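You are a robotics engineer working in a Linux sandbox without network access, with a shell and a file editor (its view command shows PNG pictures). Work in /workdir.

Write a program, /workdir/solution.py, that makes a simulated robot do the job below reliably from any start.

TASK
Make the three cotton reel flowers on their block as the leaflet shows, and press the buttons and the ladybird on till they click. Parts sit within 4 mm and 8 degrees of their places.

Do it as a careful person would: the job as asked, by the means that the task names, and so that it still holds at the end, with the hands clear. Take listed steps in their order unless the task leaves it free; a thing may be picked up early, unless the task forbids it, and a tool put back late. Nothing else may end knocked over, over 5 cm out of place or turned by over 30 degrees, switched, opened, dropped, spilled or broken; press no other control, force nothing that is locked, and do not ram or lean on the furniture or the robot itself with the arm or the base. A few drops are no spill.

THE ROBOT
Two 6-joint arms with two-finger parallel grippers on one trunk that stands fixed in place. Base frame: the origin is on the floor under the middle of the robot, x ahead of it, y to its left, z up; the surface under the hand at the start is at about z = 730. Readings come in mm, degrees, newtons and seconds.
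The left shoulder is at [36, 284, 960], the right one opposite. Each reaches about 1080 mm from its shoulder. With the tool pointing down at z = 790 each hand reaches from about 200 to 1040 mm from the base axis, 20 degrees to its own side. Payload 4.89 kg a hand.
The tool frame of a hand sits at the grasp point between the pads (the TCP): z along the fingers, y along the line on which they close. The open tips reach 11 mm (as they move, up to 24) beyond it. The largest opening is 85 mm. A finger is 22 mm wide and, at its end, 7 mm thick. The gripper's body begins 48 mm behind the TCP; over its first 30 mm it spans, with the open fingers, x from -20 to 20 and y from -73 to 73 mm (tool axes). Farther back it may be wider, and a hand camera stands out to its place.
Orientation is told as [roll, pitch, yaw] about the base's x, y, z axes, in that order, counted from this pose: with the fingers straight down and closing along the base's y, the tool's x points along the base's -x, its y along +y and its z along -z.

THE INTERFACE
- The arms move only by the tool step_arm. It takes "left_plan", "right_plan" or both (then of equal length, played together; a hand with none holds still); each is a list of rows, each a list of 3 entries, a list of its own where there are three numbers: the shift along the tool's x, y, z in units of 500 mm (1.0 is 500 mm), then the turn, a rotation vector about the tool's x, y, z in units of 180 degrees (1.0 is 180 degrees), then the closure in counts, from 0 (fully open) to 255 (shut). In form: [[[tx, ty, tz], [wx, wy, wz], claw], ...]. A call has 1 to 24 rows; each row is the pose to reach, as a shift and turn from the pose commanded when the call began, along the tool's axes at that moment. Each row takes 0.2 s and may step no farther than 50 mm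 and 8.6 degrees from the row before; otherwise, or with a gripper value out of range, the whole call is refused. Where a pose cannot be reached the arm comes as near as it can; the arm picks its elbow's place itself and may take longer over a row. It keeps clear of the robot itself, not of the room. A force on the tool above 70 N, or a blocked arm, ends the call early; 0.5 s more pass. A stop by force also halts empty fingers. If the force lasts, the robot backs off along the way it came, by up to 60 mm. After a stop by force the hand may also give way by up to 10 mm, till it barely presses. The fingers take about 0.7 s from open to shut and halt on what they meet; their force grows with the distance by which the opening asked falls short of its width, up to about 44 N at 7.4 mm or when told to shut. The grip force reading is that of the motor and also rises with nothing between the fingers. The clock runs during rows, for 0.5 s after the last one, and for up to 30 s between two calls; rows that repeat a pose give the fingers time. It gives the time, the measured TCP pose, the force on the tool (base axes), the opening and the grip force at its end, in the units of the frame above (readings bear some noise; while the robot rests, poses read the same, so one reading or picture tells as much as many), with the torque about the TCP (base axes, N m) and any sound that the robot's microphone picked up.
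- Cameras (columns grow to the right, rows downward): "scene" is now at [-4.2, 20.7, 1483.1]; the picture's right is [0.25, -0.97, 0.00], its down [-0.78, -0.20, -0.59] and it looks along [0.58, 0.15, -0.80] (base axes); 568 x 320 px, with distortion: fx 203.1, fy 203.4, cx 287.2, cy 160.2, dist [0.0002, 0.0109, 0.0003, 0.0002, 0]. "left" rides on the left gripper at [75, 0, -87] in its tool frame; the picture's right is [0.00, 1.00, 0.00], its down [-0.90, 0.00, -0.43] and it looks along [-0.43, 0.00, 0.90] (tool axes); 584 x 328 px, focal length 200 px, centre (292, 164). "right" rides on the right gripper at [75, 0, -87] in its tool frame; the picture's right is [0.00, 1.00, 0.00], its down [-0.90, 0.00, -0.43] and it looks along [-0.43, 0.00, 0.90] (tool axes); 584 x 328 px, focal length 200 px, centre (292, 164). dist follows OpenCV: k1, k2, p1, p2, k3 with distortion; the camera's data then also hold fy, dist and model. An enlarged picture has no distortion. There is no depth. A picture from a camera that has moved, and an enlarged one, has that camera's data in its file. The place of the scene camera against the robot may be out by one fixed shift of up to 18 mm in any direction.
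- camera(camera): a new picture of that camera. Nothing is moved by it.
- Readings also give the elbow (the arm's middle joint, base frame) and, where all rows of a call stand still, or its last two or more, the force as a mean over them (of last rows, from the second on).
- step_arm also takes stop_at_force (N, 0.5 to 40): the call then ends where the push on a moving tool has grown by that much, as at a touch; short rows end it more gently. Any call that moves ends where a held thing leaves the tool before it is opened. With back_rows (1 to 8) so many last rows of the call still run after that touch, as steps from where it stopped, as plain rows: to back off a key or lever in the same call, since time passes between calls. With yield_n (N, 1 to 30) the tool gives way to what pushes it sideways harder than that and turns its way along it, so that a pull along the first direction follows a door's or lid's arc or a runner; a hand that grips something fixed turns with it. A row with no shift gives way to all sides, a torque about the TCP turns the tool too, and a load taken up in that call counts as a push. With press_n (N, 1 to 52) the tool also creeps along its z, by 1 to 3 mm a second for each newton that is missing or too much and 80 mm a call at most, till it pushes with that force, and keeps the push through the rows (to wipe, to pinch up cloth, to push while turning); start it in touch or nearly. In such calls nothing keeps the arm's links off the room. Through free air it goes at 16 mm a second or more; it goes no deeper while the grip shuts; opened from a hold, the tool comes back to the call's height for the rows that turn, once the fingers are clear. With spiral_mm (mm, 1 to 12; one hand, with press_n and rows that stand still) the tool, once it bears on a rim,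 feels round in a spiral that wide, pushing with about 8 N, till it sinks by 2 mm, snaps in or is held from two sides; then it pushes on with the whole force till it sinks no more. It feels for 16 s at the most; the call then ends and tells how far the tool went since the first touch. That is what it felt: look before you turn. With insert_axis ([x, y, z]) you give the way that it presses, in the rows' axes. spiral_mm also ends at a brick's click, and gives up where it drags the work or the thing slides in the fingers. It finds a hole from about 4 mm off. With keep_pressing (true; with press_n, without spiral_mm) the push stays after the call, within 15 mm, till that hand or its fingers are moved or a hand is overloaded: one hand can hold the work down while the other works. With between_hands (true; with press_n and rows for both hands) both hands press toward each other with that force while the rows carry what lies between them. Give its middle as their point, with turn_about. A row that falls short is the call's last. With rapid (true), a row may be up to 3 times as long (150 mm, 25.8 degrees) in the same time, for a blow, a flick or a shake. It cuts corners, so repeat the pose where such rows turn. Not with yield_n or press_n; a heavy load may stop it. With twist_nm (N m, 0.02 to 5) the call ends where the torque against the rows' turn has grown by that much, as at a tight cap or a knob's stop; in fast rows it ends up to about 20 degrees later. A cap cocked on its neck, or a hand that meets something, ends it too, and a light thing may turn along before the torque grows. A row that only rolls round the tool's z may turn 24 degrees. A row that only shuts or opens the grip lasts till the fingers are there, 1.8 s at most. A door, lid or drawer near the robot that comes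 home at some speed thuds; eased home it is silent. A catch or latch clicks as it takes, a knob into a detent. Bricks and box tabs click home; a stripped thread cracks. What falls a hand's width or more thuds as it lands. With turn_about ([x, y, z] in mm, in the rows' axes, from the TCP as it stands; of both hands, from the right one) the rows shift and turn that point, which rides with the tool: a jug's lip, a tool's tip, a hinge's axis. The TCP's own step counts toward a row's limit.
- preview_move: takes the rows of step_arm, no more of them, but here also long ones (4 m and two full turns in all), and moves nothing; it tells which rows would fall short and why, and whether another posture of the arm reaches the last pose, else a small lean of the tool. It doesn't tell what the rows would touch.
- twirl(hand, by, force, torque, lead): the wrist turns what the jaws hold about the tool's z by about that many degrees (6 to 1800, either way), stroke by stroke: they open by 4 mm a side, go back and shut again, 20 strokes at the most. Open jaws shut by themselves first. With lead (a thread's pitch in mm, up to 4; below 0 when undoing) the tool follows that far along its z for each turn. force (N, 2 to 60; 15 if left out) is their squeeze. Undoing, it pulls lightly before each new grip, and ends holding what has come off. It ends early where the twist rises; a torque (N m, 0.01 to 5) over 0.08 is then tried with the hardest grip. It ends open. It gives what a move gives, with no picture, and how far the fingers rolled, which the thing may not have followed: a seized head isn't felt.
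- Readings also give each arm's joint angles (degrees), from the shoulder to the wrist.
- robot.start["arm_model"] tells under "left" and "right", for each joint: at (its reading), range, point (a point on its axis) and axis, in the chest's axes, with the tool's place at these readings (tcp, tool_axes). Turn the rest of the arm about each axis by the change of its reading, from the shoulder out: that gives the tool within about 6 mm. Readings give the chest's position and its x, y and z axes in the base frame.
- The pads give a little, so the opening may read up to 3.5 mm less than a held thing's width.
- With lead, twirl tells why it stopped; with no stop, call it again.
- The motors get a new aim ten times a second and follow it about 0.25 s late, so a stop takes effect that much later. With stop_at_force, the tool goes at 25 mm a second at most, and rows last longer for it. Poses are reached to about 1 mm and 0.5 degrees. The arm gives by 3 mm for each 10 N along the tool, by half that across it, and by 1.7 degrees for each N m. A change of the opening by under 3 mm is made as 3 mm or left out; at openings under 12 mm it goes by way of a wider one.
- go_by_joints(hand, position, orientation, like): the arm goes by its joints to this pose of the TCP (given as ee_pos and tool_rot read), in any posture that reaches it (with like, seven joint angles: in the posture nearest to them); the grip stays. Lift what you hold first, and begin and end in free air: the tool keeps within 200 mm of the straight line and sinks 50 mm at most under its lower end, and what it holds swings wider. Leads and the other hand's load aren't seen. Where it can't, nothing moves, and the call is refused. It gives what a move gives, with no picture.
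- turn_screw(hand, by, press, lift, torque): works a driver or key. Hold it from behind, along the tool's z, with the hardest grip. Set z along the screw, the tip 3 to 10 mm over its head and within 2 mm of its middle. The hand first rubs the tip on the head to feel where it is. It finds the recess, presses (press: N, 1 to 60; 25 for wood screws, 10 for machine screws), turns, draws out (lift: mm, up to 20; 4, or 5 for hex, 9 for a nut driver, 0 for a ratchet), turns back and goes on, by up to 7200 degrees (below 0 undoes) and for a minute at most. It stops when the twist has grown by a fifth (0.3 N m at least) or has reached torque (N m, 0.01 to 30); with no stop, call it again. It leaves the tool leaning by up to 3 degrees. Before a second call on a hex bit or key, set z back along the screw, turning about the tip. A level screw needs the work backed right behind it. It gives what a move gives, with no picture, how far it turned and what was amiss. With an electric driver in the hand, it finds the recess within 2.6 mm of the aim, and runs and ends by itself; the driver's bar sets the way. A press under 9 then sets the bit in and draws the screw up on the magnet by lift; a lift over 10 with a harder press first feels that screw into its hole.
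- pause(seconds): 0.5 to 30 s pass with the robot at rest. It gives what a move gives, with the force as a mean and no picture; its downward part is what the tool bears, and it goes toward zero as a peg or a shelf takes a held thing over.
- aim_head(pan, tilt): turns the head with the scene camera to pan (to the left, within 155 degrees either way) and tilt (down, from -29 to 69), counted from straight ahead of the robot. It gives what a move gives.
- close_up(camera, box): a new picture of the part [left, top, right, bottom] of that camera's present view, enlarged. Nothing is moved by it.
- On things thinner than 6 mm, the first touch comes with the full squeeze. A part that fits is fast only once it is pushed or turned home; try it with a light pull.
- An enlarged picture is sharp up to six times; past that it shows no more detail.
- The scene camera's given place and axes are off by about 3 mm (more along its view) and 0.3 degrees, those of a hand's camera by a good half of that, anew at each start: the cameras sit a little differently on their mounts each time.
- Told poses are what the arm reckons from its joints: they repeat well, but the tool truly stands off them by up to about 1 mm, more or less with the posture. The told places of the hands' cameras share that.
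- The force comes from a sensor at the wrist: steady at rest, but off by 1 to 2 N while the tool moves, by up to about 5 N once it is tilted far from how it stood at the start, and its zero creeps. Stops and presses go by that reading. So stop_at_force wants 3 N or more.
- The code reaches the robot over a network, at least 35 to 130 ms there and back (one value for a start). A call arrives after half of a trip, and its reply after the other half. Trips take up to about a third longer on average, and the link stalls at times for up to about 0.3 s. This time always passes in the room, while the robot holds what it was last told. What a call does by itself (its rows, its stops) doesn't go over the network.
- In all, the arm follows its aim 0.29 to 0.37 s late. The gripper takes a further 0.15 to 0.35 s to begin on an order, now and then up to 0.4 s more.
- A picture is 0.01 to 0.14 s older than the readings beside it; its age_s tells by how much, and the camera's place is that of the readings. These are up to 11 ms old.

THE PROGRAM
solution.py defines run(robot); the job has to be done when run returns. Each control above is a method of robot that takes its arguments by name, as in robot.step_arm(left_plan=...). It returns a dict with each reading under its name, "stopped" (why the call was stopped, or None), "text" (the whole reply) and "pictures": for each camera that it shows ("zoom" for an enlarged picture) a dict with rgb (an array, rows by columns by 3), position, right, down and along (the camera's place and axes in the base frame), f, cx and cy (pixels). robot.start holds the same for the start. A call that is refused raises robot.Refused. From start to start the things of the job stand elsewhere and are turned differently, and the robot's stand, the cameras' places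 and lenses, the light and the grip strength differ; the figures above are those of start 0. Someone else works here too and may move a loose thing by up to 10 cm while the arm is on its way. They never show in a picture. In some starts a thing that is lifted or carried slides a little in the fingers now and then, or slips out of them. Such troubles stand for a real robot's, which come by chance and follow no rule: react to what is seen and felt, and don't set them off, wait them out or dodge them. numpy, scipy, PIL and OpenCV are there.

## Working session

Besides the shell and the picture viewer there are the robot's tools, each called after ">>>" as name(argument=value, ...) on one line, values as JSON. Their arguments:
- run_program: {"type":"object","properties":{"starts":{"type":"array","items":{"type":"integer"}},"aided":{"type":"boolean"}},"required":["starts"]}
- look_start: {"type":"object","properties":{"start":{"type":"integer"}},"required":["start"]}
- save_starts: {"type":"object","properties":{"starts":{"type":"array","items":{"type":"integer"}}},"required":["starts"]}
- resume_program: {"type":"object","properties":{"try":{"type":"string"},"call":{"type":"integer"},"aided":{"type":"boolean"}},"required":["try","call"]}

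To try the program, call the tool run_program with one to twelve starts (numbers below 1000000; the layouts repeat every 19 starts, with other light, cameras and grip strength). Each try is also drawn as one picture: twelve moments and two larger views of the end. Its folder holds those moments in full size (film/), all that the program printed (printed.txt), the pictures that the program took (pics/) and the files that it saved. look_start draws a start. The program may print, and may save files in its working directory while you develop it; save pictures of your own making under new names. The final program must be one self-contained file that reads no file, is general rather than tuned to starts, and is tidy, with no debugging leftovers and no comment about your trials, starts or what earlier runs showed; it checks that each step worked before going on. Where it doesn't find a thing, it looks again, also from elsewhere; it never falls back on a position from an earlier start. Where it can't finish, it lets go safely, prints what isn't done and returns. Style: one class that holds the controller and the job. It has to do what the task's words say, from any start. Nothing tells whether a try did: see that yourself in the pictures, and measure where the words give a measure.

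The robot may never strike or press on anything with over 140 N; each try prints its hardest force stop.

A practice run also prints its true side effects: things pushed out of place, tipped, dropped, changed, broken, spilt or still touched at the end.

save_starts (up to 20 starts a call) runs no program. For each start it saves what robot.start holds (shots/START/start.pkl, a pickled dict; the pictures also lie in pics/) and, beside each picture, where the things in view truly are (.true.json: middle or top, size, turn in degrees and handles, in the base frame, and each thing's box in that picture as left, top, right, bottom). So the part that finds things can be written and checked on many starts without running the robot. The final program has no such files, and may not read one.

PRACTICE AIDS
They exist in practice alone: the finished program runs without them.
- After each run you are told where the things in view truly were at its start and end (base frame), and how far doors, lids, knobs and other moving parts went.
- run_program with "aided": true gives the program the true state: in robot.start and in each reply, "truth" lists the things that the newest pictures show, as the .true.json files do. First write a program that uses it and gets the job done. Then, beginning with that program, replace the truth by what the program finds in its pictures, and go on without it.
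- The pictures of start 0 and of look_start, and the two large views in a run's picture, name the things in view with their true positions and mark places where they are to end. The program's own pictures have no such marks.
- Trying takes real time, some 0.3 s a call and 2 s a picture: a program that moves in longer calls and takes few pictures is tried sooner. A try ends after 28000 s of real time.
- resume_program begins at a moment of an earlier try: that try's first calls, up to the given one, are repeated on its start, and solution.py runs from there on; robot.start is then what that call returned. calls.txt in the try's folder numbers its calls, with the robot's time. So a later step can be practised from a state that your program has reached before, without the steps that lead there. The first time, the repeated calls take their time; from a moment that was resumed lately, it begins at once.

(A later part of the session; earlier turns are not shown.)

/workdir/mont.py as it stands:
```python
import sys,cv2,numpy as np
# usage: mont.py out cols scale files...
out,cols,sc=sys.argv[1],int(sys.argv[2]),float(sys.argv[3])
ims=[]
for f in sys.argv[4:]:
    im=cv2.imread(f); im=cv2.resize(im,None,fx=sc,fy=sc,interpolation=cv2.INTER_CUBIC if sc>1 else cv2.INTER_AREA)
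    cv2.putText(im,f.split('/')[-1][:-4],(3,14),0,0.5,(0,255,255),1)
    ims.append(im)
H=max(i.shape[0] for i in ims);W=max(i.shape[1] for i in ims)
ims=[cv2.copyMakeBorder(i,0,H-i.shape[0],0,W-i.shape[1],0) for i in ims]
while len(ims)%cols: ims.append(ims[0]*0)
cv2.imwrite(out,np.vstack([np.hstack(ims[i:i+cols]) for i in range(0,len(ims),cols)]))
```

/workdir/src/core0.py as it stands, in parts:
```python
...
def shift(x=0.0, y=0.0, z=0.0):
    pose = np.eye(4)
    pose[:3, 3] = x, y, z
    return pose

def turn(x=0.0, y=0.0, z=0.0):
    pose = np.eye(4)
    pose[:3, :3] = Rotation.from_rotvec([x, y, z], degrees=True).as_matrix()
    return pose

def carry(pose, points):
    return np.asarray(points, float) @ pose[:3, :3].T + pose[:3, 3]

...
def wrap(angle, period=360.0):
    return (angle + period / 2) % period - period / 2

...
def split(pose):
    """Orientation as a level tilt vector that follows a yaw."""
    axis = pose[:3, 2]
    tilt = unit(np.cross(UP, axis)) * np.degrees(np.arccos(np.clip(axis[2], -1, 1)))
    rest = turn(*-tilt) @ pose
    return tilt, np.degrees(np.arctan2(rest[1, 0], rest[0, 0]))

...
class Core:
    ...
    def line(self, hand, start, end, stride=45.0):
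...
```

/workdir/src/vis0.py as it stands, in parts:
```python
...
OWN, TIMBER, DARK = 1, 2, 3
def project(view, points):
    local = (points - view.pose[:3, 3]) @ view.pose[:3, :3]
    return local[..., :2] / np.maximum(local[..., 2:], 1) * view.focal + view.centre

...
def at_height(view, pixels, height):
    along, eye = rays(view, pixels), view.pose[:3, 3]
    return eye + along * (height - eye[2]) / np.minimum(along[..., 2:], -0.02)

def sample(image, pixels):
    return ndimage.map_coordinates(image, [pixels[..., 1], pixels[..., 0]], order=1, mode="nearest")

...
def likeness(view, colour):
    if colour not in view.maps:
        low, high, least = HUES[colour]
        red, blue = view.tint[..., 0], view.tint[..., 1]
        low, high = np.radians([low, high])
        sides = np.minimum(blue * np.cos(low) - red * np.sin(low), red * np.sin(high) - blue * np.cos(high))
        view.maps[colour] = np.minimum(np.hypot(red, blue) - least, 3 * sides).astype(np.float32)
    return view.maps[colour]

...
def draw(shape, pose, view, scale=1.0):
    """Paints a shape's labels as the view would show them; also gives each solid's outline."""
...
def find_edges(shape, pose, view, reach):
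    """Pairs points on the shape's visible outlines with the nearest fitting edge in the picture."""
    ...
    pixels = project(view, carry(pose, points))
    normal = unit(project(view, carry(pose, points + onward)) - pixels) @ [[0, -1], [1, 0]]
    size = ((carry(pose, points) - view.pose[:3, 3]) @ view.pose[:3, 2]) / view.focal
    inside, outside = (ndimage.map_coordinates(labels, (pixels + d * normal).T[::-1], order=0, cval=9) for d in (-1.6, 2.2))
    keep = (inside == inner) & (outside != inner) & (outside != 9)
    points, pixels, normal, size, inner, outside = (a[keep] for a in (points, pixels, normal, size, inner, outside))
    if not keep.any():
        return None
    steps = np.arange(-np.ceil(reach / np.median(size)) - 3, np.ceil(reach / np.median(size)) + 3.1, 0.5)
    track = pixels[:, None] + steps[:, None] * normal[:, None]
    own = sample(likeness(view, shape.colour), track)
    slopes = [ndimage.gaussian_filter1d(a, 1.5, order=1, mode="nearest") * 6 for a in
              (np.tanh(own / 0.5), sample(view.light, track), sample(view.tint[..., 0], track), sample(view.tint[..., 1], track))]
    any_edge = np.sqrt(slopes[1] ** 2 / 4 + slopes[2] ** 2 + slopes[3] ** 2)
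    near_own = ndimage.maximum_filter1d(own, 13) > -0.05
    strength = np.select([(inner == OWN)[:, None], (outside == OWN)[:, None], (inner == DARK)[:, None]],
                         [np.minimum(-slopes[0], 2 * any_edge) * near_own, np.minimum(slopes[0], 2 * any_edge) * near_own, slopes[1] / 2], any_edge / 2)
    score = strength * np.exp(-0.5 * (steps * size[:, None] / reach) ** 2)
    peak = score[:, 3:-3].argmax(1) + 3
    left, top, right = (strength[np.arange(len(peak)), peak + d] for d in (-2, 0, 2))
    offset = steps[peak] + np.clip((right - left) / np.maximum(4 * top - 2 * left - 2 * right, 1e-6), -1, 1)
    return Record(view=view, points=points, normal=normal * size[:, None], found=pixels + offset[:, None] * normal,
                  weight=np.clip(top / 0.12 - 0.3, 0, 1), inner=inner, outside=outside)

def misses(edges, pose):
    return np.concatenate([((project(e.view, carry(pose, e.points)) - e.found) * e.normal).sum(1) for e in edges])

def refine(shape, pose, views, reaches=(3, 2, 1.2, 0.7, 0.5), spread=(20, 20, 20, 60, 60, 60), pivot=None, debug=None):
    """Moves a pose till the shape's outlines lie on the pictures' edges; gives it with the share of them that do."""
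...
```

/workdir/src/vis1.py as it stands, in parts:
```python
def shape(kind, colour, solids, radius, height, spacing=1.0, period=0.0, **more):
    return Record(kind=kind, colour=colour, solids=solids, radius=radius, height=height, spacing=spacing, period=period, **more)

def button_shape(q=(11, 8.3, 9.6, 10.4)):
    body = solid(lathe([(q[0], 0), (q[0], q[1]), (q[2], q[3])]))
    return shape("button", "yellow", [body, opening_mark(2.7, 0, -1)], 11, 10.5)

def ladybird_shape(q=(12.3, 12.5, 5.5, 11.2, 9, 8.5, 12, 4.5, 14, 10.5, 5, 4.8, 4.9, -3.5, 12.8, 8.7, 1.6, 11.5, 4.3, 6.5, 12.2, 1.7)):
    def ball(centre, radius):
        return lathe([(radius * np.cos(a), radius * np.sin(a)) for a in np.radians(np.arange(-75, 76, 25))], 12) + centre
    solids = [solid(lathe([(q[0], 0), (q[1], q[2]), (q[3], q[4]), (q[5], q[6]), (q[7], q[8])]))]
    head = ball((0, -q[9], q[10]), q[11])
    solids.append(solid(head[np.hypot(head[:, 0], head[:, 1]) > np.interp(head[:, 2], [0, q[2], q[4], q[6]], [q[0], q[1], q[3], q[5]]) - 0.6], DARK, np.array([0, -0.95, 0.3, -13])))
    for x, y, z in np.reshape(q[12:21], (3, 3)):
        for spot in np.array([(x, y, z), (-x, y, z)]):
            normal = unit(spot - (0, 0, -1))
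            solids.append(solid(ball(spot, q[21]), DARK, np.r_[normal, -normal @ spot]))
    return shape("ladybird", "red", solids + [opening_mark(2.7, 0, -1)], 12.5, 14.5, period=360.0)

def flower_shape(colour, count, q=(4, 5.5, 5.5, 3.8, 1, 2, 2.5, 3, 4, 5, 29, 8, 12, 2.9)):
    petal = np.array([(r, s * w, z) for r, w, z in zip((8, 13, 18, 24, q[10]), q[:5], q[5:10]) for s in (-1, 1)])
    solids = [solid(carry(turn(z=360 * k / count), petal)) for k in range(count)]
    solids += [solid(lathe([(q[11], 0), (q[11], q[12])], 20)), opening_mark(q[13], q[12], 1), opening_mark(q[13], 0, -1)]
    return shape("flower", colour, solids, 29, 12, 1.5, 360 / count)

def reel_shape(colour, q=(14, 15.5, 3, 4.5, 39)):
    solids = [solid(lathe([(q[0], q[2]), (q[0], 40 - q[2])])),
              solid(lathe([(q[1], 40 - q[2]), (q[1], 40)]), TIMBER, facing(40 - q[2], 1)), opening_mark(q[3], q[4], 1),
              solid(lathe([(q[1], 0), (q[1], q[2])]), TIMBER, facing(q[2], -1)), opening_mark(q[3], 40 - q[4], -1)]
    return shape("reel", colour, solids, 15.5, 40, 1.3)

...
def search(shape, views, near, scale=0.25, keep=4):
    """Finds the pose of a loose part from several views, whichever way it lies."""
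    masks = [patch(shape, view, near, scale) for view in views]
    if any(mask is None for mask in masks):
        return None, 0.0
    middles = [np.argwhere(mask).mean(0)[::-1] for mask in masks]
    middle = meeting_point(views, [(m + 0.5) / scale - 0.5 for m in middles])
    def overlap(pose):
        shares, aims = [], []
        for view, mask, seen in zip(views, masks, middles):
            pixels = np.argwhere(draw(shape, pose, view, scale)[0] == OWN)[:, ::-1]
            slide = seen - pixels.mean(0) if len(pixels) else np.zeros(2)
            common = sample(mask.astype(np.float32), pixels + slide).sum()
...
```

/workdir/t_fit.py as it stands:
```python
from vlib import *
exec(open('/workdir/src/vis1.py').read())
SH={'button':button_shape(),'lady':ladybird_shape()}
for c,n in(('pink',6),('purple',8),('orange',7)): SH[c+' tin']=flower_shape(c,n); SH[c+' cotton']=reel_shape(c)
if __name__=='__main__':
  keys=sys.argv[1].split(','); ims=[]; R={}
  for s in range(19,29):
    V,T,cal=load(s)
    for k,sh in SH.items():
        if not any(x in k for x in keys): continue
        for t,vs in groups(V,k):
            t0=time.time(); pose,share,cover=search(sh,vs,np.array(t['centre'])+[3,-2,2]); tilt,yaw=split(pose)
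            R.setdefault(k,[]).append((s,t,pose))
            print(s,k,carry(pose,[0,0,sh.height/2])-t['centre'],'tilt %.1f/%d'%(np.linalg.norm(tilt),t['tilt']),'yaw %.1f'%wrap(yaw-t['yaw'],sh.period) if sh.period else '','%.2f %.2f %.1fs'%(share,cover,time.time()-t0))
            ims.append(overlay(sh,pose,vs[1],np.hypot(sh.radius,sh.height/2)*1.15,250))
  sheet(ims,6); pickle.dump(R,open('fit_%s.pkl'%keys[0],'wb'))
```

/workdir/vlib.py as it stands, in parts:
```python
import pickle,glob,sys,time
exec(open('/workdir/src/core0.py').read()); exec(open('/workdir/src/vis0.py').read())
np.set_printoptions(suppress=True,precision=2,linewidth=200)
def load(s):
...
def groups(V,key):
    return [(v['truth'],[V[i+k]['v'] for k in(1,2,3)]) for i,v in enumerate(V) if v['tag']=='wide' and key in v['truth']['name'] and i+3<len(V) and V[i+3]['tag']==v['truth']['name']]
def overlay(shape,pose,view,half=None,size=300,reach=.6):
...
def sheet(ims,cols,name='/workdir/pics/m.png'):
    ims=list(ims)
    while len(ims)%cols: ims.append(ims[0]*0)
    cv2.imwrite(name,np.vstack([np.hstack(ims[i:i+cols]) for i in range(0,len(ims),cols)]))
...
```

View /workdir/pics/m.png

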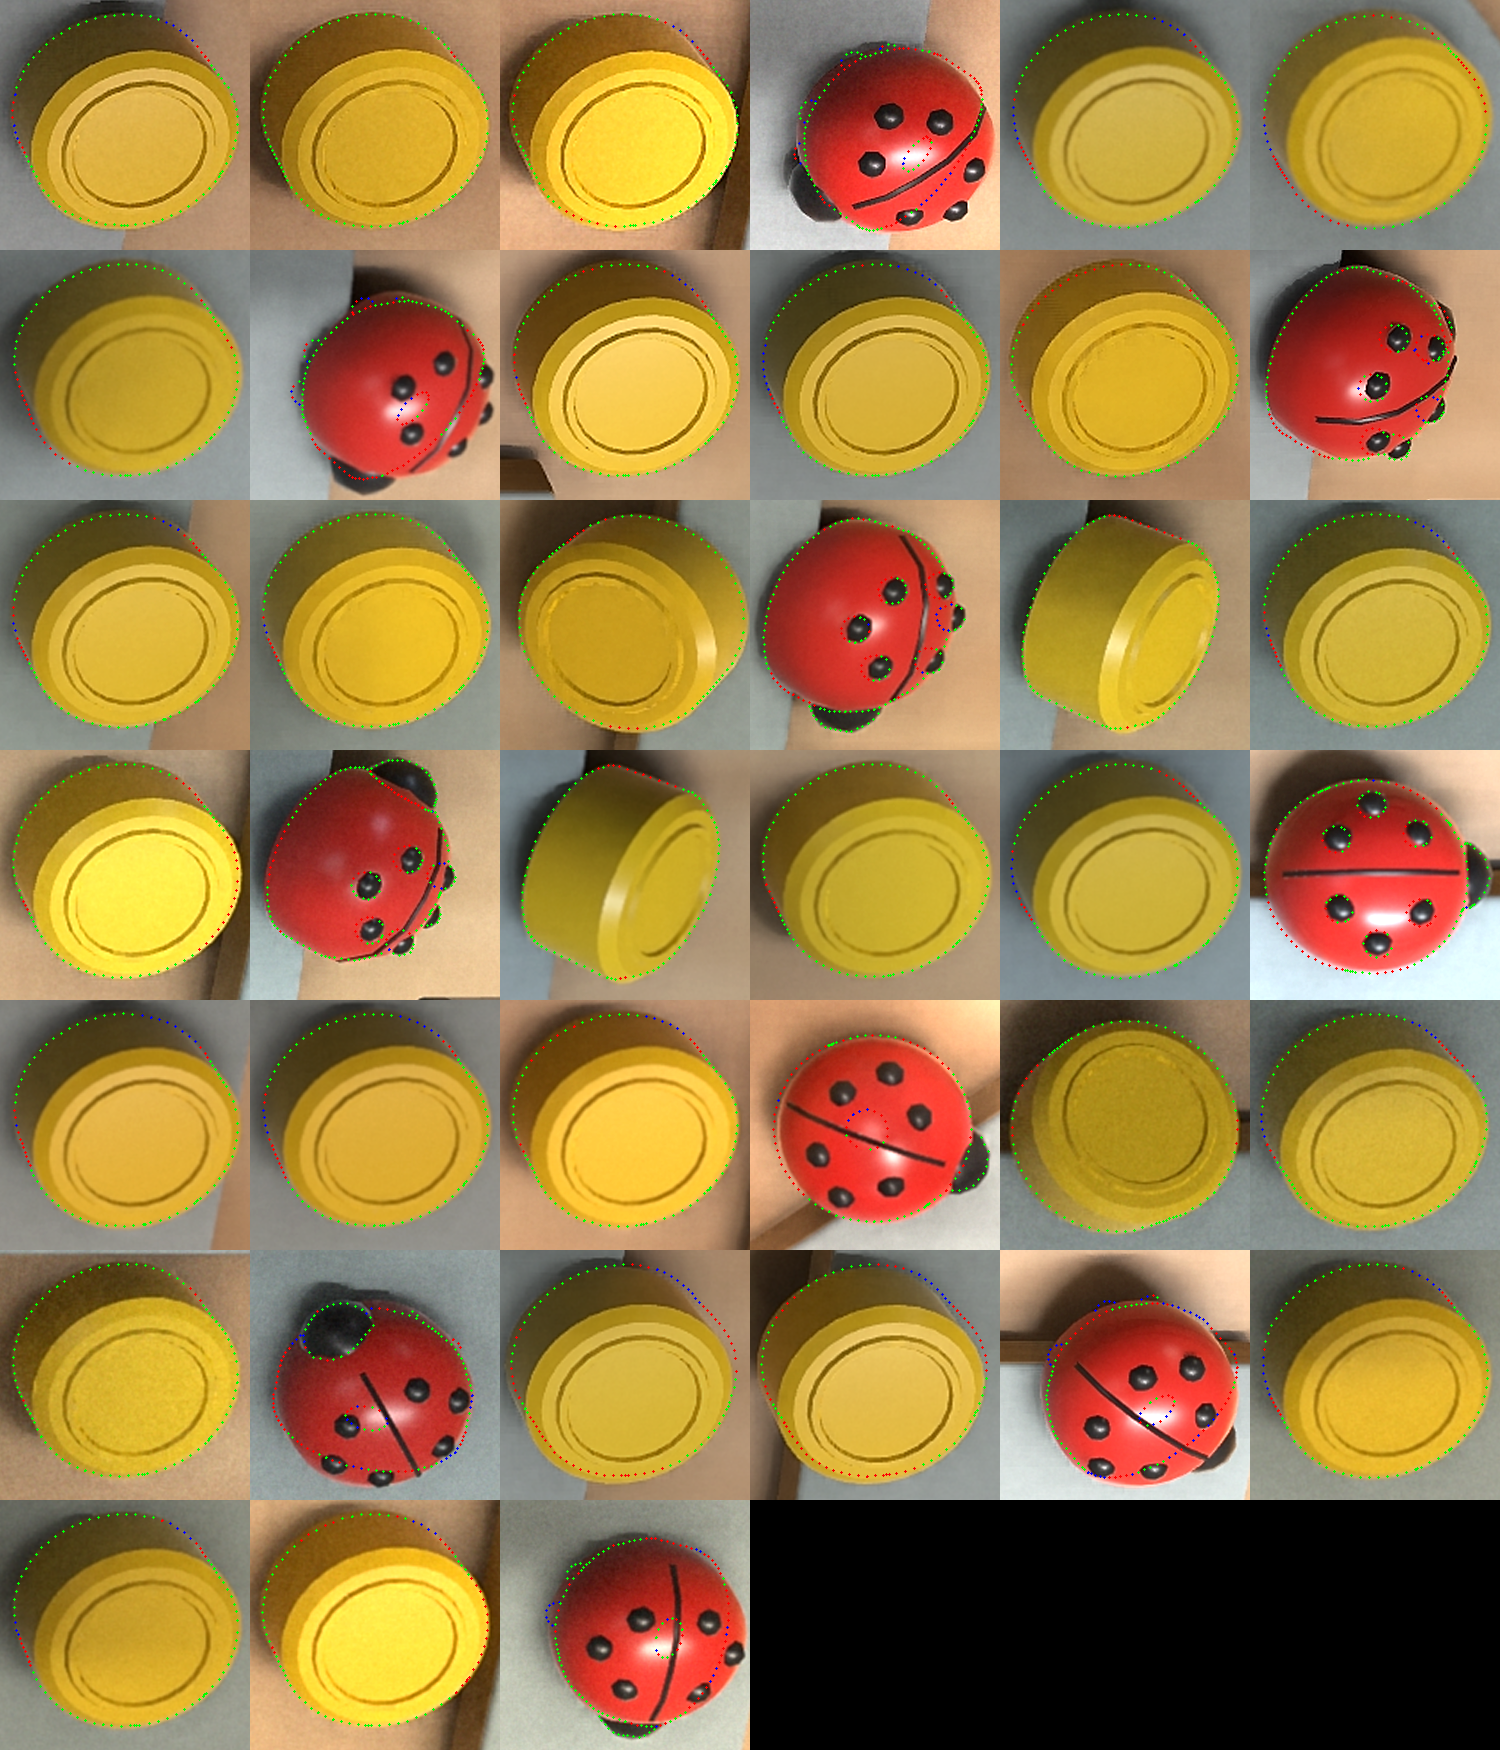

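```bash
cd /workdir && python3 - <<'E'
import re
s=open('src/vis0.py').read()
a=s.index("    steps = np.arange(-np.ceil(reach"); b=s.index("    score = strength *")
s=s[:a]+'''    span = np.ceil((reach + 1.5) / np.median(size))
    steps = np.arange(-span, span + 0.1, 0.5)
    track = pixels[:, None] + steps[:, None] * normal[:, None]
    own = sample(likeness(view, shape.colour), track)
    fading, light, red, blue = (ndimage.gaussian_filter1d(a, 1.5, order=1, mode="nearest") * 6 for a in
                                (-own, sample(view.light, track), sample(view.tint[..., 0], track), sample(view.tint[..., 1], track)))
    change = np.sqrt(light ** 2 / 3 + red ** 2 + blue ** 2)
    rim = int(1.5 / np.median(size))
    behind, beyond = (ndimage.maximum_filter1d(own, 2 * rim + 1, origin=o) > -0.05 for o in (rim, -rim))
    leaving, entering = (np.sqrt(change * np.clip(s * fading, 0, change)) for s in (1, -1))
    strength = np.select([(inner == OWN)[:, None], (outside == OWN)[:, None], (inner == DARK)[:, None]],
                         [leaving * behind, entering * beyond, light / 2], change / 2)
'''+s[b:]
s=s.replace("score = strength * np.exp(-0.5 * (steps * size[:, None] / reach) ** 2)","score = strength * np.exp(-0.5 * (steps * size[:, None] / reach) ** 2)")
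open('src/vis0.py','w').write(s)
E
cat > t_shape.py <<'E'
from t_fit import *
from scipy.optimize import minimize
import inspect
D={s:load(s)[0] for s in range(19,29)}
def inst(key,h):
    out=[]
    for s,V in D.items():
        for t,vs in groups(V,key):
            if t['tilt']==0:
                z=t['foot_top_z'][0]+.1; P=shift(*t['centre'][:2],z)@turn(z=t['yaw'])
                if 'lady' in key: P=P@shift(y=1.4)
                out.append([P,vs,(20,20,.3,.05,.05,20)])
            else:
                sh=SH[key]; P,a,b=search(sh,vs,np.array(t['centre']))
                if abs(np.linalg.norm(split(P)[0])-t['tilt'])<5: out.append([P,vs,(20,20,20,30,30,30)])
    return out
def fit(key,make,q,rounds,limit=14):
    I=inst(key,0); I=[i for i in I if i[2][2]>1][:limit//2]+[i for i in I if i[2][2]<1][:limit//2+2]; q=np.array(q,float); print(key,len(I))
    for reach in rounds:
        sh=make(q)
        for i in I: i[0]=refine(sh,i[0],i[1],(reach*1.5,reach,reach*.7),i[2])[0]
        def cost(q):
            sh=make(q); c=[];
            for P,vs,_ in I:
                E=[e for e in (find_edges(sh,P,v,reach) for v in vs) if e]; m=misses(E,P); w=np.concatenate([e.weight for e in E])
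                c.append(np.mean(w/(1+(m/(reach*.45))**2)))
            return -np.mean(c)
        c0=cost(q)
        for k in range(len(q)):
            d=np.eye(len(q))[k]*reach*.3; a,b=cost(q-d),cost(q+d); cur=a+b-2*c0
            t=np.clip((a-b)/(2*cur),-1.5,1.5) if cur>1e-5 else (1 if b<a else -1)*(min(a,b)<c0-1e-4)
            c1=cost(q+t*d)
            if c1<c0: q=q+t*d; c0=c1
        print(reach,round(c0,3),q.round(2).tolist(),flush=True)
    sh=make(q); return [overlay(sh,P,vs[k%3],np.hypot(sh.radius,sh.height/2)*1.15,250) for k,(P,vs,_) in enumerate(I[-8:-5]+I[:3])]
dq=lambda f:inspect.signature(f).parameters['q'].default
ims=[]
for key in sys.argv[1:]:
    if key=='button': ims+=fit(key,button_shape,dq(button_shape),(1,.8,.6,.5))
    if key=='lady': ims+=fit(key,ladybird_shape,dq(ladybird_shape),(1.5,1.2,1,.8,.6,.5))
    if 'tin' in key: ims+=fit(key,lambda q:flower_shape(key.split()[0],{'pink':6,'purple':8,'orange':7}[key.split()[0]],q),dq(flower_shape),(1.5,1.2,1,.8,.6),8)
    if 'cotton' in key: ims+=fit(key,lambda q:reel_shape(key.split()[0],q),dq(reel_shape),(1.2,1,.8,.6))
sheet(ims,6,'pics/m%s.png'%sys.argv[1][:2])
E
(timeout 560 python3 t_shape.py button lady "pink cotton" > o1.txt 2>&1 &) ; timeout 560 python3 t_shape.py "pink tin" "purple tin" "orange tin" > o2.txt 2>&1; sleep 20; cat o1.txt o2.txt
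```

```text
button 13
1 -0.814 [11.01, 8.75, 9.6, 10.33]
0.8 -0.782 [10.98, 8.85, 9.63, 10.34]
0.6 -0.719 [10.98, 8.89, 9.69, 10.33]
0.5 -0.672 [10.98, 8.91, 9.69, 10.33]
lady 8
1.5 -0.819 [12.1, 12.33, 5.95, 11.1, 9.02, 8.75, 12.0, 4.5, 14.45, 10.5, 4.81, 4.64, 4.85, -3.48, 13.18, 8.79, 1.6, 12.07, 4.38, 6.4, 12.64, 1.27]
1.2 -0.805 [12.1, 12.25, 5.95, 11.02, 9.02, 8.75, 11.87, 4.5, 14.35, 10.5, 4.81, 4.64, 4.93, -3.58, 13.67, 8.85, 1.68, 12.29, 4.44, 6.4, 12.89, 1.28]bash:  2492 Killed                     timeout 560 python3 t_shape.py "pink tin" "purple tin" "orange tin" > o2.txt 2>&1
```

```bash
cd /workdir && ps aux | grep t_shape | grep -v grep | cut -c1-150; free -m | cat; dmesg 2>/dev/null | tail -3; cat o1.txt; cat o2.txt
```

```text
               total        used        free      shared  buff/cache   available
Mem:            3984         236        3847          13          49        3747
Swap:              0           0           0
button 13
1 -0.814 [11.01, 8.75, 9.6, 10.33]
0.8 -0.782 [10.98, 8.85, 9.63, 10.34]
0.6 -0.719 [10.98, 8.89, 9.69, 10.33]
0.5 -0.672 [10.98, 8.91, 9.69, 10.33]
lady 8
1.5 -0.819 [12.1, 12.33, 5.95, 11.1, 9.02, 8.75, 12.0, 4.5, 14.45, 10.5, 4.81, 4.64, 4.85, -3.48, 13.18, 8.79, 1.6, 12.07, 4.38, 6.4, 12.64, 1.27]
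1.2 -0.805 [12.1, 12.25, 5.95, 11.02, 9.02, 8.75, 11.87, 4.5, 14.35, 10.5, 4.81, 4.64, 4.93, -3.58, 13.67, 8.85, 1.68, 12.29, 4.44, 6.4, 12.89, 1.28]
1 -0.773 [12.07, 12.25, 5.95, 11.02, 9.02, 9.05, 11.87, 4.49, 14.35, 10.5, 4.81, 4.64, 4.9, -3.58, 13.67, 8.85, 1.67, 12.31, 4.41, 6.37, 12.96, 1.29]
0.8 -0.725 [12.06, 12.25, 5.95, 11.02, 9.02, 9.05, 11.87, 4.73, 14.35, 10.59, 4.81, 4.6, 4.89, -3.58, 13.66, 8.8, 1.64, 12.35, 4.4, 6.37, 12.96, 1.3]
0.6 -0.658 [12.06, 12.2, 6.13, 10.93, 8.98, 9.05, 11.87, 4.73, 14.35, 10.59, 4.81, 4.61, 4.9, -3.58, 13.66, 8.78, 1.64, 12.37, 4.4, 6.37, 12.96, 1.3]
0.5 -0.613 [12.06, 12.2, 6.13, 10.93, 8.92, 9.05, 11.86, 4.76, 14.35, 10.59, 4.82, 4.59, 4.9, -3.59, 13.66, 8.78, 1.63, 12.37, 4.4, 6.37, 12.96, 1.3]
pink cotton 10
1.2 -0.604 [14.54, 16.04, 3.4, 4.37, 38.63]
1 -0.659 [14.54, 16.03, 3.79, 4.39, 38.34]
0.8 -0.635 [14.58, 16.01, 3.92, 4.39, 38.27]
0.6 -0.585 [14.61, 15.99, 3.96, 4.39, 38.23]
```

```bash
cd /workdir && sed -i 's/^D={s:load(s)\[0\] for s in range(19,29)}/def slim(V):\n    for v in V:\n        if not any(k in v["tag"] for k in sys.argv[1:]): v["v"]=v["pic"]=None\n    return V\nD={s:slim(load(s)[0]) for s in range(19,29)}/' t_shape.py && (timeout 500 python3 t_shape.py "pink tin" "orange tin" > o1.txt 2>&1 & timeout 500 python3 t_shape.py "purple tin" > o2.txt 2>&1; wait); cat o1.txt o2.txt; python3 mont.py pics/m.png 1 1 pics/mbu.png pics/mpi.png
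```

```text
pink tin 9
1.5 -0.668 [4.22, 6.18, 5.95, 4.25, 1.61, 1.33, 1.83, 2.59, 4.0, 4.9, 28.97, 8.19, 11.55, 2.22]
1.2 -0.775 [4.11, 6.35, 6.31, 4.79, 1.61, 0.79, 1.28, 2.05, 3.46, 5.06, 29.0, 8.31, 11.55, 2.03]
1 -0.82 [4.0, 6.35, 6.76, 5.04, 1.44, 1.24, 1.09, 1.67, 3.16, 5.07, 29.05, 8.28, 11.55, 2.03]
0.8 -0.786 [4.0, 6.23, 6.82, 5.1, 1.42, 1.24, 1.18, 1.69, 3.06, 5.03, 29.08, 8.28, 11.44, 2.03]
0.6 -0.722 [4.06, 6.2, 6.81, 5.12, 1.4, 1.24, 1.17, 1.7, 3.06, 5.03, 29.1, 8.28, 11.44, 2.03]
orange tin 6
1.5 -0.745 [3.55, 5.52, 6.18, 4.47, 1.36, 2.0, 1.83, 2.55, 3.32, 5.07, 29.0, 8.0, 12.0, 2.22]
1.2 -0.76 [3.76, 5.56, 6.18, 4.59, 1.36, 2.0, 1.46, 2.01, 3.22, 5.07, 28.97, 8.0, 12.0, 1.88]
1 -0.74 [3.76, 5.62, 6.18, 4.65, 1.36, 1.97, 1.46, 1.79, 3.2, 5.07, 28.97, 8.0, 12.0, 1.58]
0.8 -0.698 [3.76, 5.62, 6.22, 4.65, 1.36, 1.97, 1.46, 1.79, 3.2, 5.07, 28.97, 8.0, 11.83, 1.22]
0.6 -0.64 [3.88, 5.58, 6.22, 4.65, 1.35, 1.97, 1.46, 1.79, 3.2, 5.07, 28.97, 8.2, 11.56, 1.04]
purple tin 8
1.5 -0.86 [3.55, 5.5, 5.81, 4.38, 1.13, 2.0, 1.83, 2.33, 3.32, 5.58, 29.0, 8.0, 12.06, 2.22]
1.2 -0.859 [3.55, 5.5, 5.76, 4.38, 1.16, 1.95, 1.47, 2.14, 3.33, 5.54, 29.04, 8.18, 11.95, 2.04]
1 -0.831 [3.55, 5.47, 5.76, 4.37, 1.16, 1.94, 1.5, 2.14, 3.31, 5.54, 29.04, 8.17, 12.04, 1.79]
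0.8 -0.785 [3.42, 5.44, 5.76, 4.37, 1.16, 1.94, 1.53, 2.1, 3.31, 5.54, 29.06, 8.09, 12.13, 1.79]
0.6 -0.715 [3.47, 5.41, 5.76, 4.36, 1.14, 1.94, 1.53, 2.1, 3.32, 5.51, 29.08, 8.01, 12.25, 1.79]
```

View /workdir/pics/m.png

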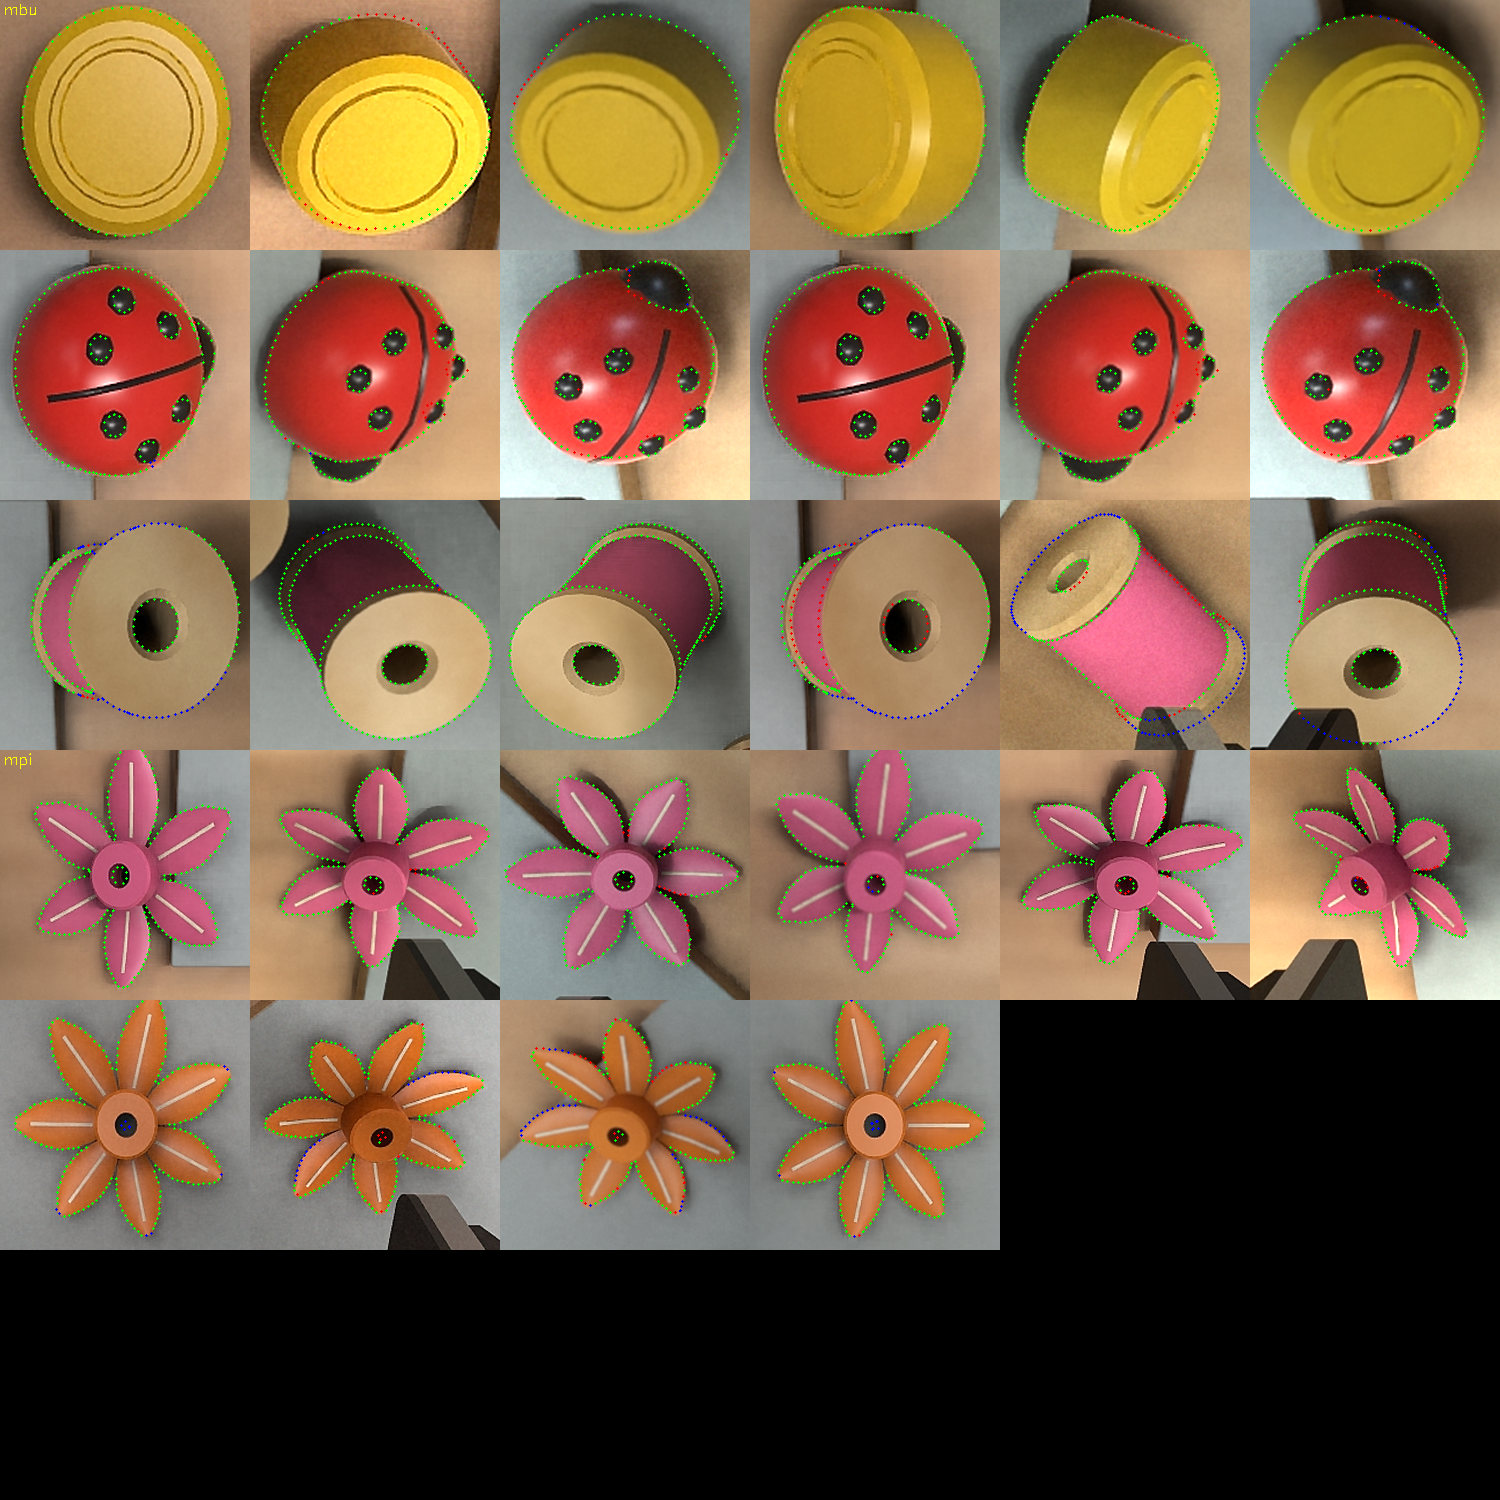

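```bash
cd /workdir && python3 - <<'E'
s=open('src/vis0.py').read()
a=s.index("    strength = np.select("); b=s.index("    score = strength *")
s=s[:a]+'''    strength = np.select([(inner == OWN)[:, None], (inner == DARK)[:, None], (outside == OWN)[:, None]],
                         [leaving * behind, light / 2, entering * beyond], change)
'''+s[b:]
open('src/vis0.py','w').write(s)
s=open('src/vis1.py').read()
s=s.replace("q=(11, 8.3, 9.6, 10.4)","q=(11, 8.9, 9.7, 10.4)")
s=s.replace("q=(12.3, 12.5, 5.5, 11.2, 9, 8.5, 12, 4.5, 14, 10.5, 5, 4.8, 4.9, -3.5, 12.8, 8.7, 1.6, 11.5, 4.3, 6.5, 12.2, 1.7)","q=(12.2, 12.3, 6.1, 11, 8.9, 9.05, 11.9, 4.8, 14.35, 10.6, 4.8, 4.6, 4.9, -3.6, 13.6, 8.8, 1.6, 12.3, 4.4, 6.4, 12.95, 1.45)")
s=s.replace("q=(4, 5.5, 5.5, 3.8, 1, 2, 2.5, 3, 4, 5, 29, 8, 12, 2.9)):\n","q=(.6, .92, 1, .75, .21, 1.5, 1.4, 1.9, 3.2, 5.2, 29, 8.1, 12, 2.8)):\n    q=np.array(q); q[:5]*={6:6.8,7:6.2,8:5.8}[count]\n")
s=s.replace("q=(14, 15.5, 3, 4.5, 39)","q=(14.6, 16, 4, 4.4, 38.3)").replace("solids, 15.5, 40","solids, 16, 40")
open('src/vis1.py','w').write(s)
s=open('t_fit.py').read()
s=s.replace("            print(s,k,","            R.setdefault('e'+k,[]).append(np.r_[carry(pose,[0,-1.4*(k=='lady'),sh.height/2])-t['centre'],np.linalg.norm(tilt)-t['tilt'],wrap(yaw-t['yaw'],sh.period) if sh.period else 0,share,cover]); e=R['e'+k][-1]\n            if abs(e[:3]).max()<2 and abs(e[3:5]).max()<4.5 and share*cover>.45: continue\n            print(s,k,")
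s=s.replace("  sheet(ims,6); pickle","  for k in SH:\n    if 'e'+k in R: e=np.array(R['e'+k]); print(k,len(e),'median',np.median(e,0),'sd',e.std(0),'min',e[:,5:].min(0))\n  if ims: sheet(ims,6,'pics/m%s.png'%keys[0][:2])\n  pickle")
open('t_fit.py','w').write(s)
E
(python3 t_fit.py button,lady,cotton > o1.txt 2>&1 & python3 t_fit.py tin > o2.txt 2>&1; wait); cat o1.txt o2.txt
```

```text
Traceback (most recent call last):
  File "/workdir/t_fit.py", line 12, in <module>
    t0=time.time(); pose,share,cover=search(sh,vs,np.array(t['centre'])+[3,-2,2]); tilt,yaw=split(pose)
                    ^^^^^^^^^^^^^^^^
ValueError: not enough values to unpack (expected 3, got 2)
20 orange tin [-0.02  1.11 -0.78] tilt 0.2/0 yaw -0.0 0.81 0.41 0.4s
21 orange tin [ 0.03 -2.24 -7.14] tilt 179.1/0 yaw -2.4 0.52 0.48 0.4s
22 orange tin [-0.03  1.1  -0.37] tilt 0.3/0 yaw 0.7 0.91 0.42 0.4s
23 orange tin [-0.98 -0.87  0.31] tilt 0.1/0 yaw 0.6 0.85 0.44 0.4s
24 orange tin [ 0.38 -0.69 -7.35] tilt 179.6/0 yaw -9.2 0.55 0.42 0.4s
25 orange tin [ 0.14 -1.44 -8.19] tilt 178.6/0 yaw -10.2 0.58 0.47 0.4s
26 orange tin [ 0.1  -0.88 -7.87] tilt 179.8/0 yaw 3.2 0.58 0.38 0.4s
27 orange tin [ 0.76 -1.4  -0.86] tilt 0.3/0 yaw -0.6 0.65 0.47 0.4s
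28 orange tin [ 0.14 -1.06 -0.34] tilt 0.2/0 yaw 0.1 0.86 0.43 0.4s
pink tin 10 median [ 0.03 -0.03 -0.22  0.29  0.27  0.94  0.79] sd [0.38 0.45 0.33 0.55 0.93 0.09 0.01] min [0.65 0.77]
purple tin 10 median [ 0.08 -0.13 -0.27  0.2   0.25  0.94  0.77] sd [0.36 0.42 0.31 0.29 1.11 0.1  0.01] min [0.65 0.75]
orange tin 10 median [ 0.07 -0.88 -0.82  0.28  0.02  0.73  0.44] sd [ 0.46  1.03  3.59 87.73  4.18  0.15  0.04] min [0.52 0.38]
```

```bash
cd /workdir && sed -i 's/        return None, 0.0$/        return None, 0.0, 0.0/' src/vis1.py && cat > t_or.py <<'E'
from t_fit import *
Hs={k:np.zeros((400,500)) for k in('tin','cotton','bg','scene')}
def add(k,v,m):
    sat=np.hypot(*v.tint[m].T); hue=np.degrees(np.arctan2(v.tint[m][:,1],v.tint[m][:,0])); ok=(hue>-70)&(hue<-30)
    L=v.light[m]-np.percentile(v.light,70)*REL+4.6*REL
    np.add.at(Hs[k],(np.clip(399-sat[ok]*200,0,399).astype(int),np.clip((L[ok]-2.2)*140,0,499).astype(int)),1)
REL=int(sys.argv[1])
for s in range(19,29):
    V,T,cal=load(s)
    for k in('tin','cotton'):
        for t,vs in groups(V,'orange '+k):
            if t['tilt']: continue
            sh=SH['orange '+k]; P=shift(*t['centre'][:2],t['foot_top_z'][0])@turn(z=t['yaw']); P,a=refine(sh,P,vs,(1.5,1,.6),(5,5,1,1,1,5))
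            for v in vs: add(k,v,ndimage.binary_erosion(draw(sh,P,v)[0]==OWN,iterations=3))
    for v in V:
        if any(k in v['tag'] for k in('button','purple','pink','lady')):
            o=[t for t in T if 'orange' in t['name']]; m=np.ones(v['v'].light.shape,np.uint8)
            for t in o+[v['truth']]*('lady' in v['tag'] or 'button' in v['tag']): cv2.circle(m,tuple(np.clip(project(v['v'],np.array(t['centre'])),-3000,3000).astype(int)),int(v['v'].focal/170*(38 if 'orange' in t['name'] else 17)),0,-1)
            add('bg',v['v'],m>0)
        if v['tag']=='tile': add('scene',v['v'],at_height(v['v'],np.dstack(np.meshgrid(np.arange(v['v'].light.shape[1]),np.arange(v['v'].light.shape[0]))),730)[...,0]>330)
f=lambda h,k=2.5:np.clip(np.log10(h+.5)/k,0,1)*255
a=np.dstack([f(Hs['bg'],3.5),f(Hs['cotton']),f(Hs['tin'])]).astype(np.uint8); b=np.dstack([f(Hs['scene'])]*3).astype(np.uint8)
for im in(a,b):
    for g in np.arange(0,2,.2): cv2.line(im,(0,int(399-g*200)),(500,int(399-g*200)),(90,90,90)); cv2.putText(im,'%.1f'%g,(0,int(399-g*200)),0,.4,(255,255,255))
    for g in np.arange(2.5,6,.5): cv2.line(im,(int((g-2.2)*140),0),(int((g-2.2)*140),400),(90,90,90)); cv2.putText(im,'%.1f'%g,(int((g-2.2)*140),12),0,.4,(255,255,255))
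cv2.imwrite(f'pics/o{REL}.png',np.hstack([a,b]))
E
(python3 t_or.py 0 & python3 t_or.py 1; wait); python3 mont.py pics/m.png 1 1 pics/o0.png pics/o1.png
```

```text
(no output)
```

View /workdir/pics/m.png

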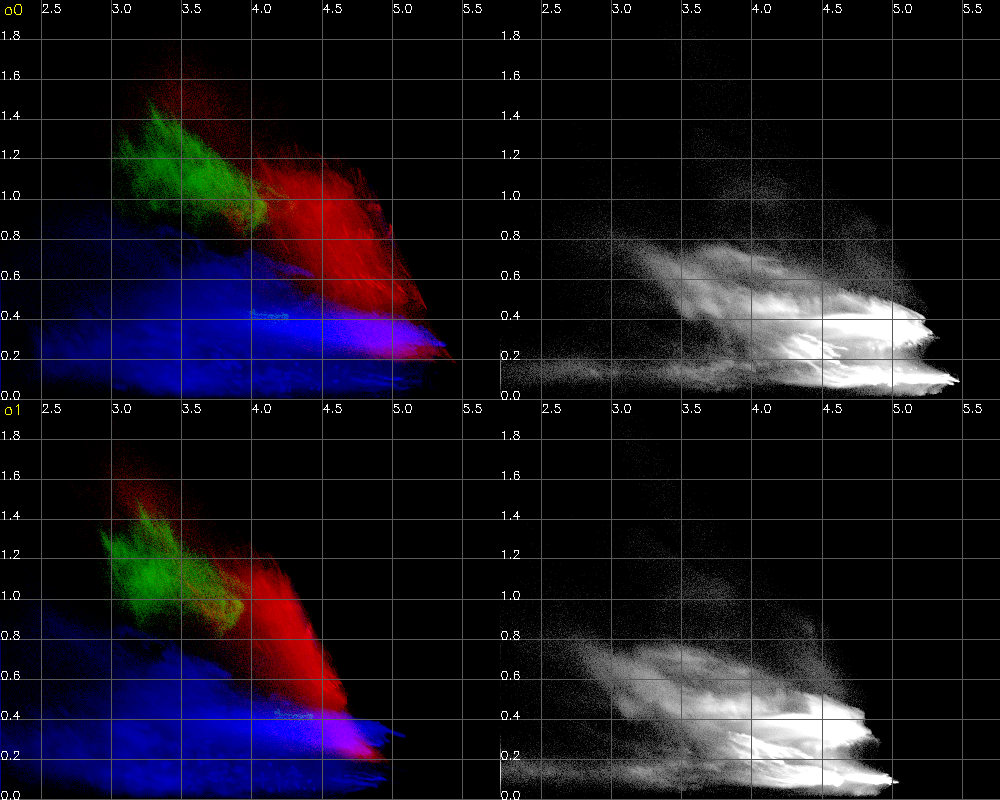

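```bash
cd /workdir && python3 - <<'E'
s=open('src/vis0.py').read()
s=s.replace("""        low, high = np.radians([low, high])
""","""        low, high = np.radians([low, high])
        if colour == "orange":
            least = np.interp(view.light, (3.0, 4.0, 4.5, 5.0), (0.88, 0.79, 0.6, 0.5))
""")
open('src/vis0.py','w').write(s)
E
(python3 t_fit.py button,lady,cotton > o1.txt 2>&1 & python3 t_fit.py "orange tin" > o2.txt 2>&1; wait); cat o1.txt o2.txt
```

```text
Traceback (most recent call last):
  File "/workdir/t_fit.py", line 12, in <module>
    t0=time.time(); pose,share,cover=search(sh,vs,np.array(t['centre'])+[3,-2,2]); tilt,yaw=split(pose)
                                                                                            ~~~~~^^^^^^
  File "<string>", line 44, in split
TypeError: 'NoneType' object is not subscriptable
21 orange tin [ 0.01 -2.2  -0.3 ] tilt 0.1/0 yaw 0.1 0.92 0.73 0.4s
orange tin 10 median [ 0.03 -0.86 -0.34  0.25  0.1   0.97  0.71] sd [0.46 1.02 0.41 0.26 0.34 0.09 0.03] min [0.73 0.63]
```

```bash
cd /workdir && sed -i 's/pose,share,cover=search(sh,vs,np.array(t\[.centre.\])+\[3,-2,2\]); tilt/pose,share,cover=search(sh,vs,np.array(t["centre"])+[3,-2,2])\n            if pose is None: print(s,k,"none"); ims+=[overlay(sh,shift(*t["centre"]),v,45,250) for v in vs]; continue\n            tilt/' t_fit.py && (python3 t_fit.py button,lady > o1.txt 2>&1 & python3 t_fit.py cotton > o2.txt 2>&1; wait); cat o1.txt o2.txt; python3 mont.py pics/m.png 1 .9 pics/mco.png
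```

```text
20 button [-0.63  0.08  0.59] tilt 5.5/0  0.85 0.68 0.2s
20 lady [-0.84 -1.23 -8.31] tilt 173.4/28 yaw -71.9 0.57 0.75 0.9s
23 lady [ 0.92 -0.47  0.33] tilt 34.3/36 yaw 5.7 0.87 0.82 0.9s
26 lady [ 0.45 -0.19 -6.82] tilt 159.1/0 yaw -105.0 0.66 0.74 0.9s
27 button [ 0.72 -0.26  0.02] tilt 5.7/0  0.68 0.88 0.2s
button 29 median [ 0.11 -0.06  0.44  2.58  0.    0.94  0.89] sd [0.36 0.45 0.31 1.72 0.   0.07 0.06] min [0.68 0.68]
lady 10 median [ 0.26 -0.24  0.13  0.3   0.23  0.84  0.78] sd [ 0.52  0.83  3.13 61.01 36.74  0.12  0.02] min [0.57 0.74]
19 purple cotton none
19 orange cotton none
20 pink cotton none
20 purple cotton none
20 orange cotton none
21 pink cotton none
21 purple cotton none
21 orange cotton none
22 purple cotton none
22 orange cotton none
23 pink cotton none
23 orange cotton none
24 pink cotton none
24 purple cotton none
24 orange cotton none
25 pink cotton none
25 purple cotton none
25 orange cotton none
26 pink cotton none
26 purple cotton none
26 orange cotton none
27 purple cotton none
28 pink cotton none
28 purple cotton none
28 orange cotton none
pink cotton 3 median [ 0.49 -0.17  0.42  0.51  0.    0.7   0.86] sd [0.28 0.24 0.59 0.53 0.   0.1  0.03] min [0.59 0.83]
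purple cotton 1 median [-0.12  0.38 -0.06  0.19  0.    0.81  0.84] sd [0. 0. 0. 0. 0. 0. 0.] min [0.81 0.84]
orange cotton 1 median [ 0.31 -0.19 -0.01 -0.07  0.    0.87  0.76] sd [0. 0. 0. 0. 0. 0. 0.] min [0.87 0.76]
```

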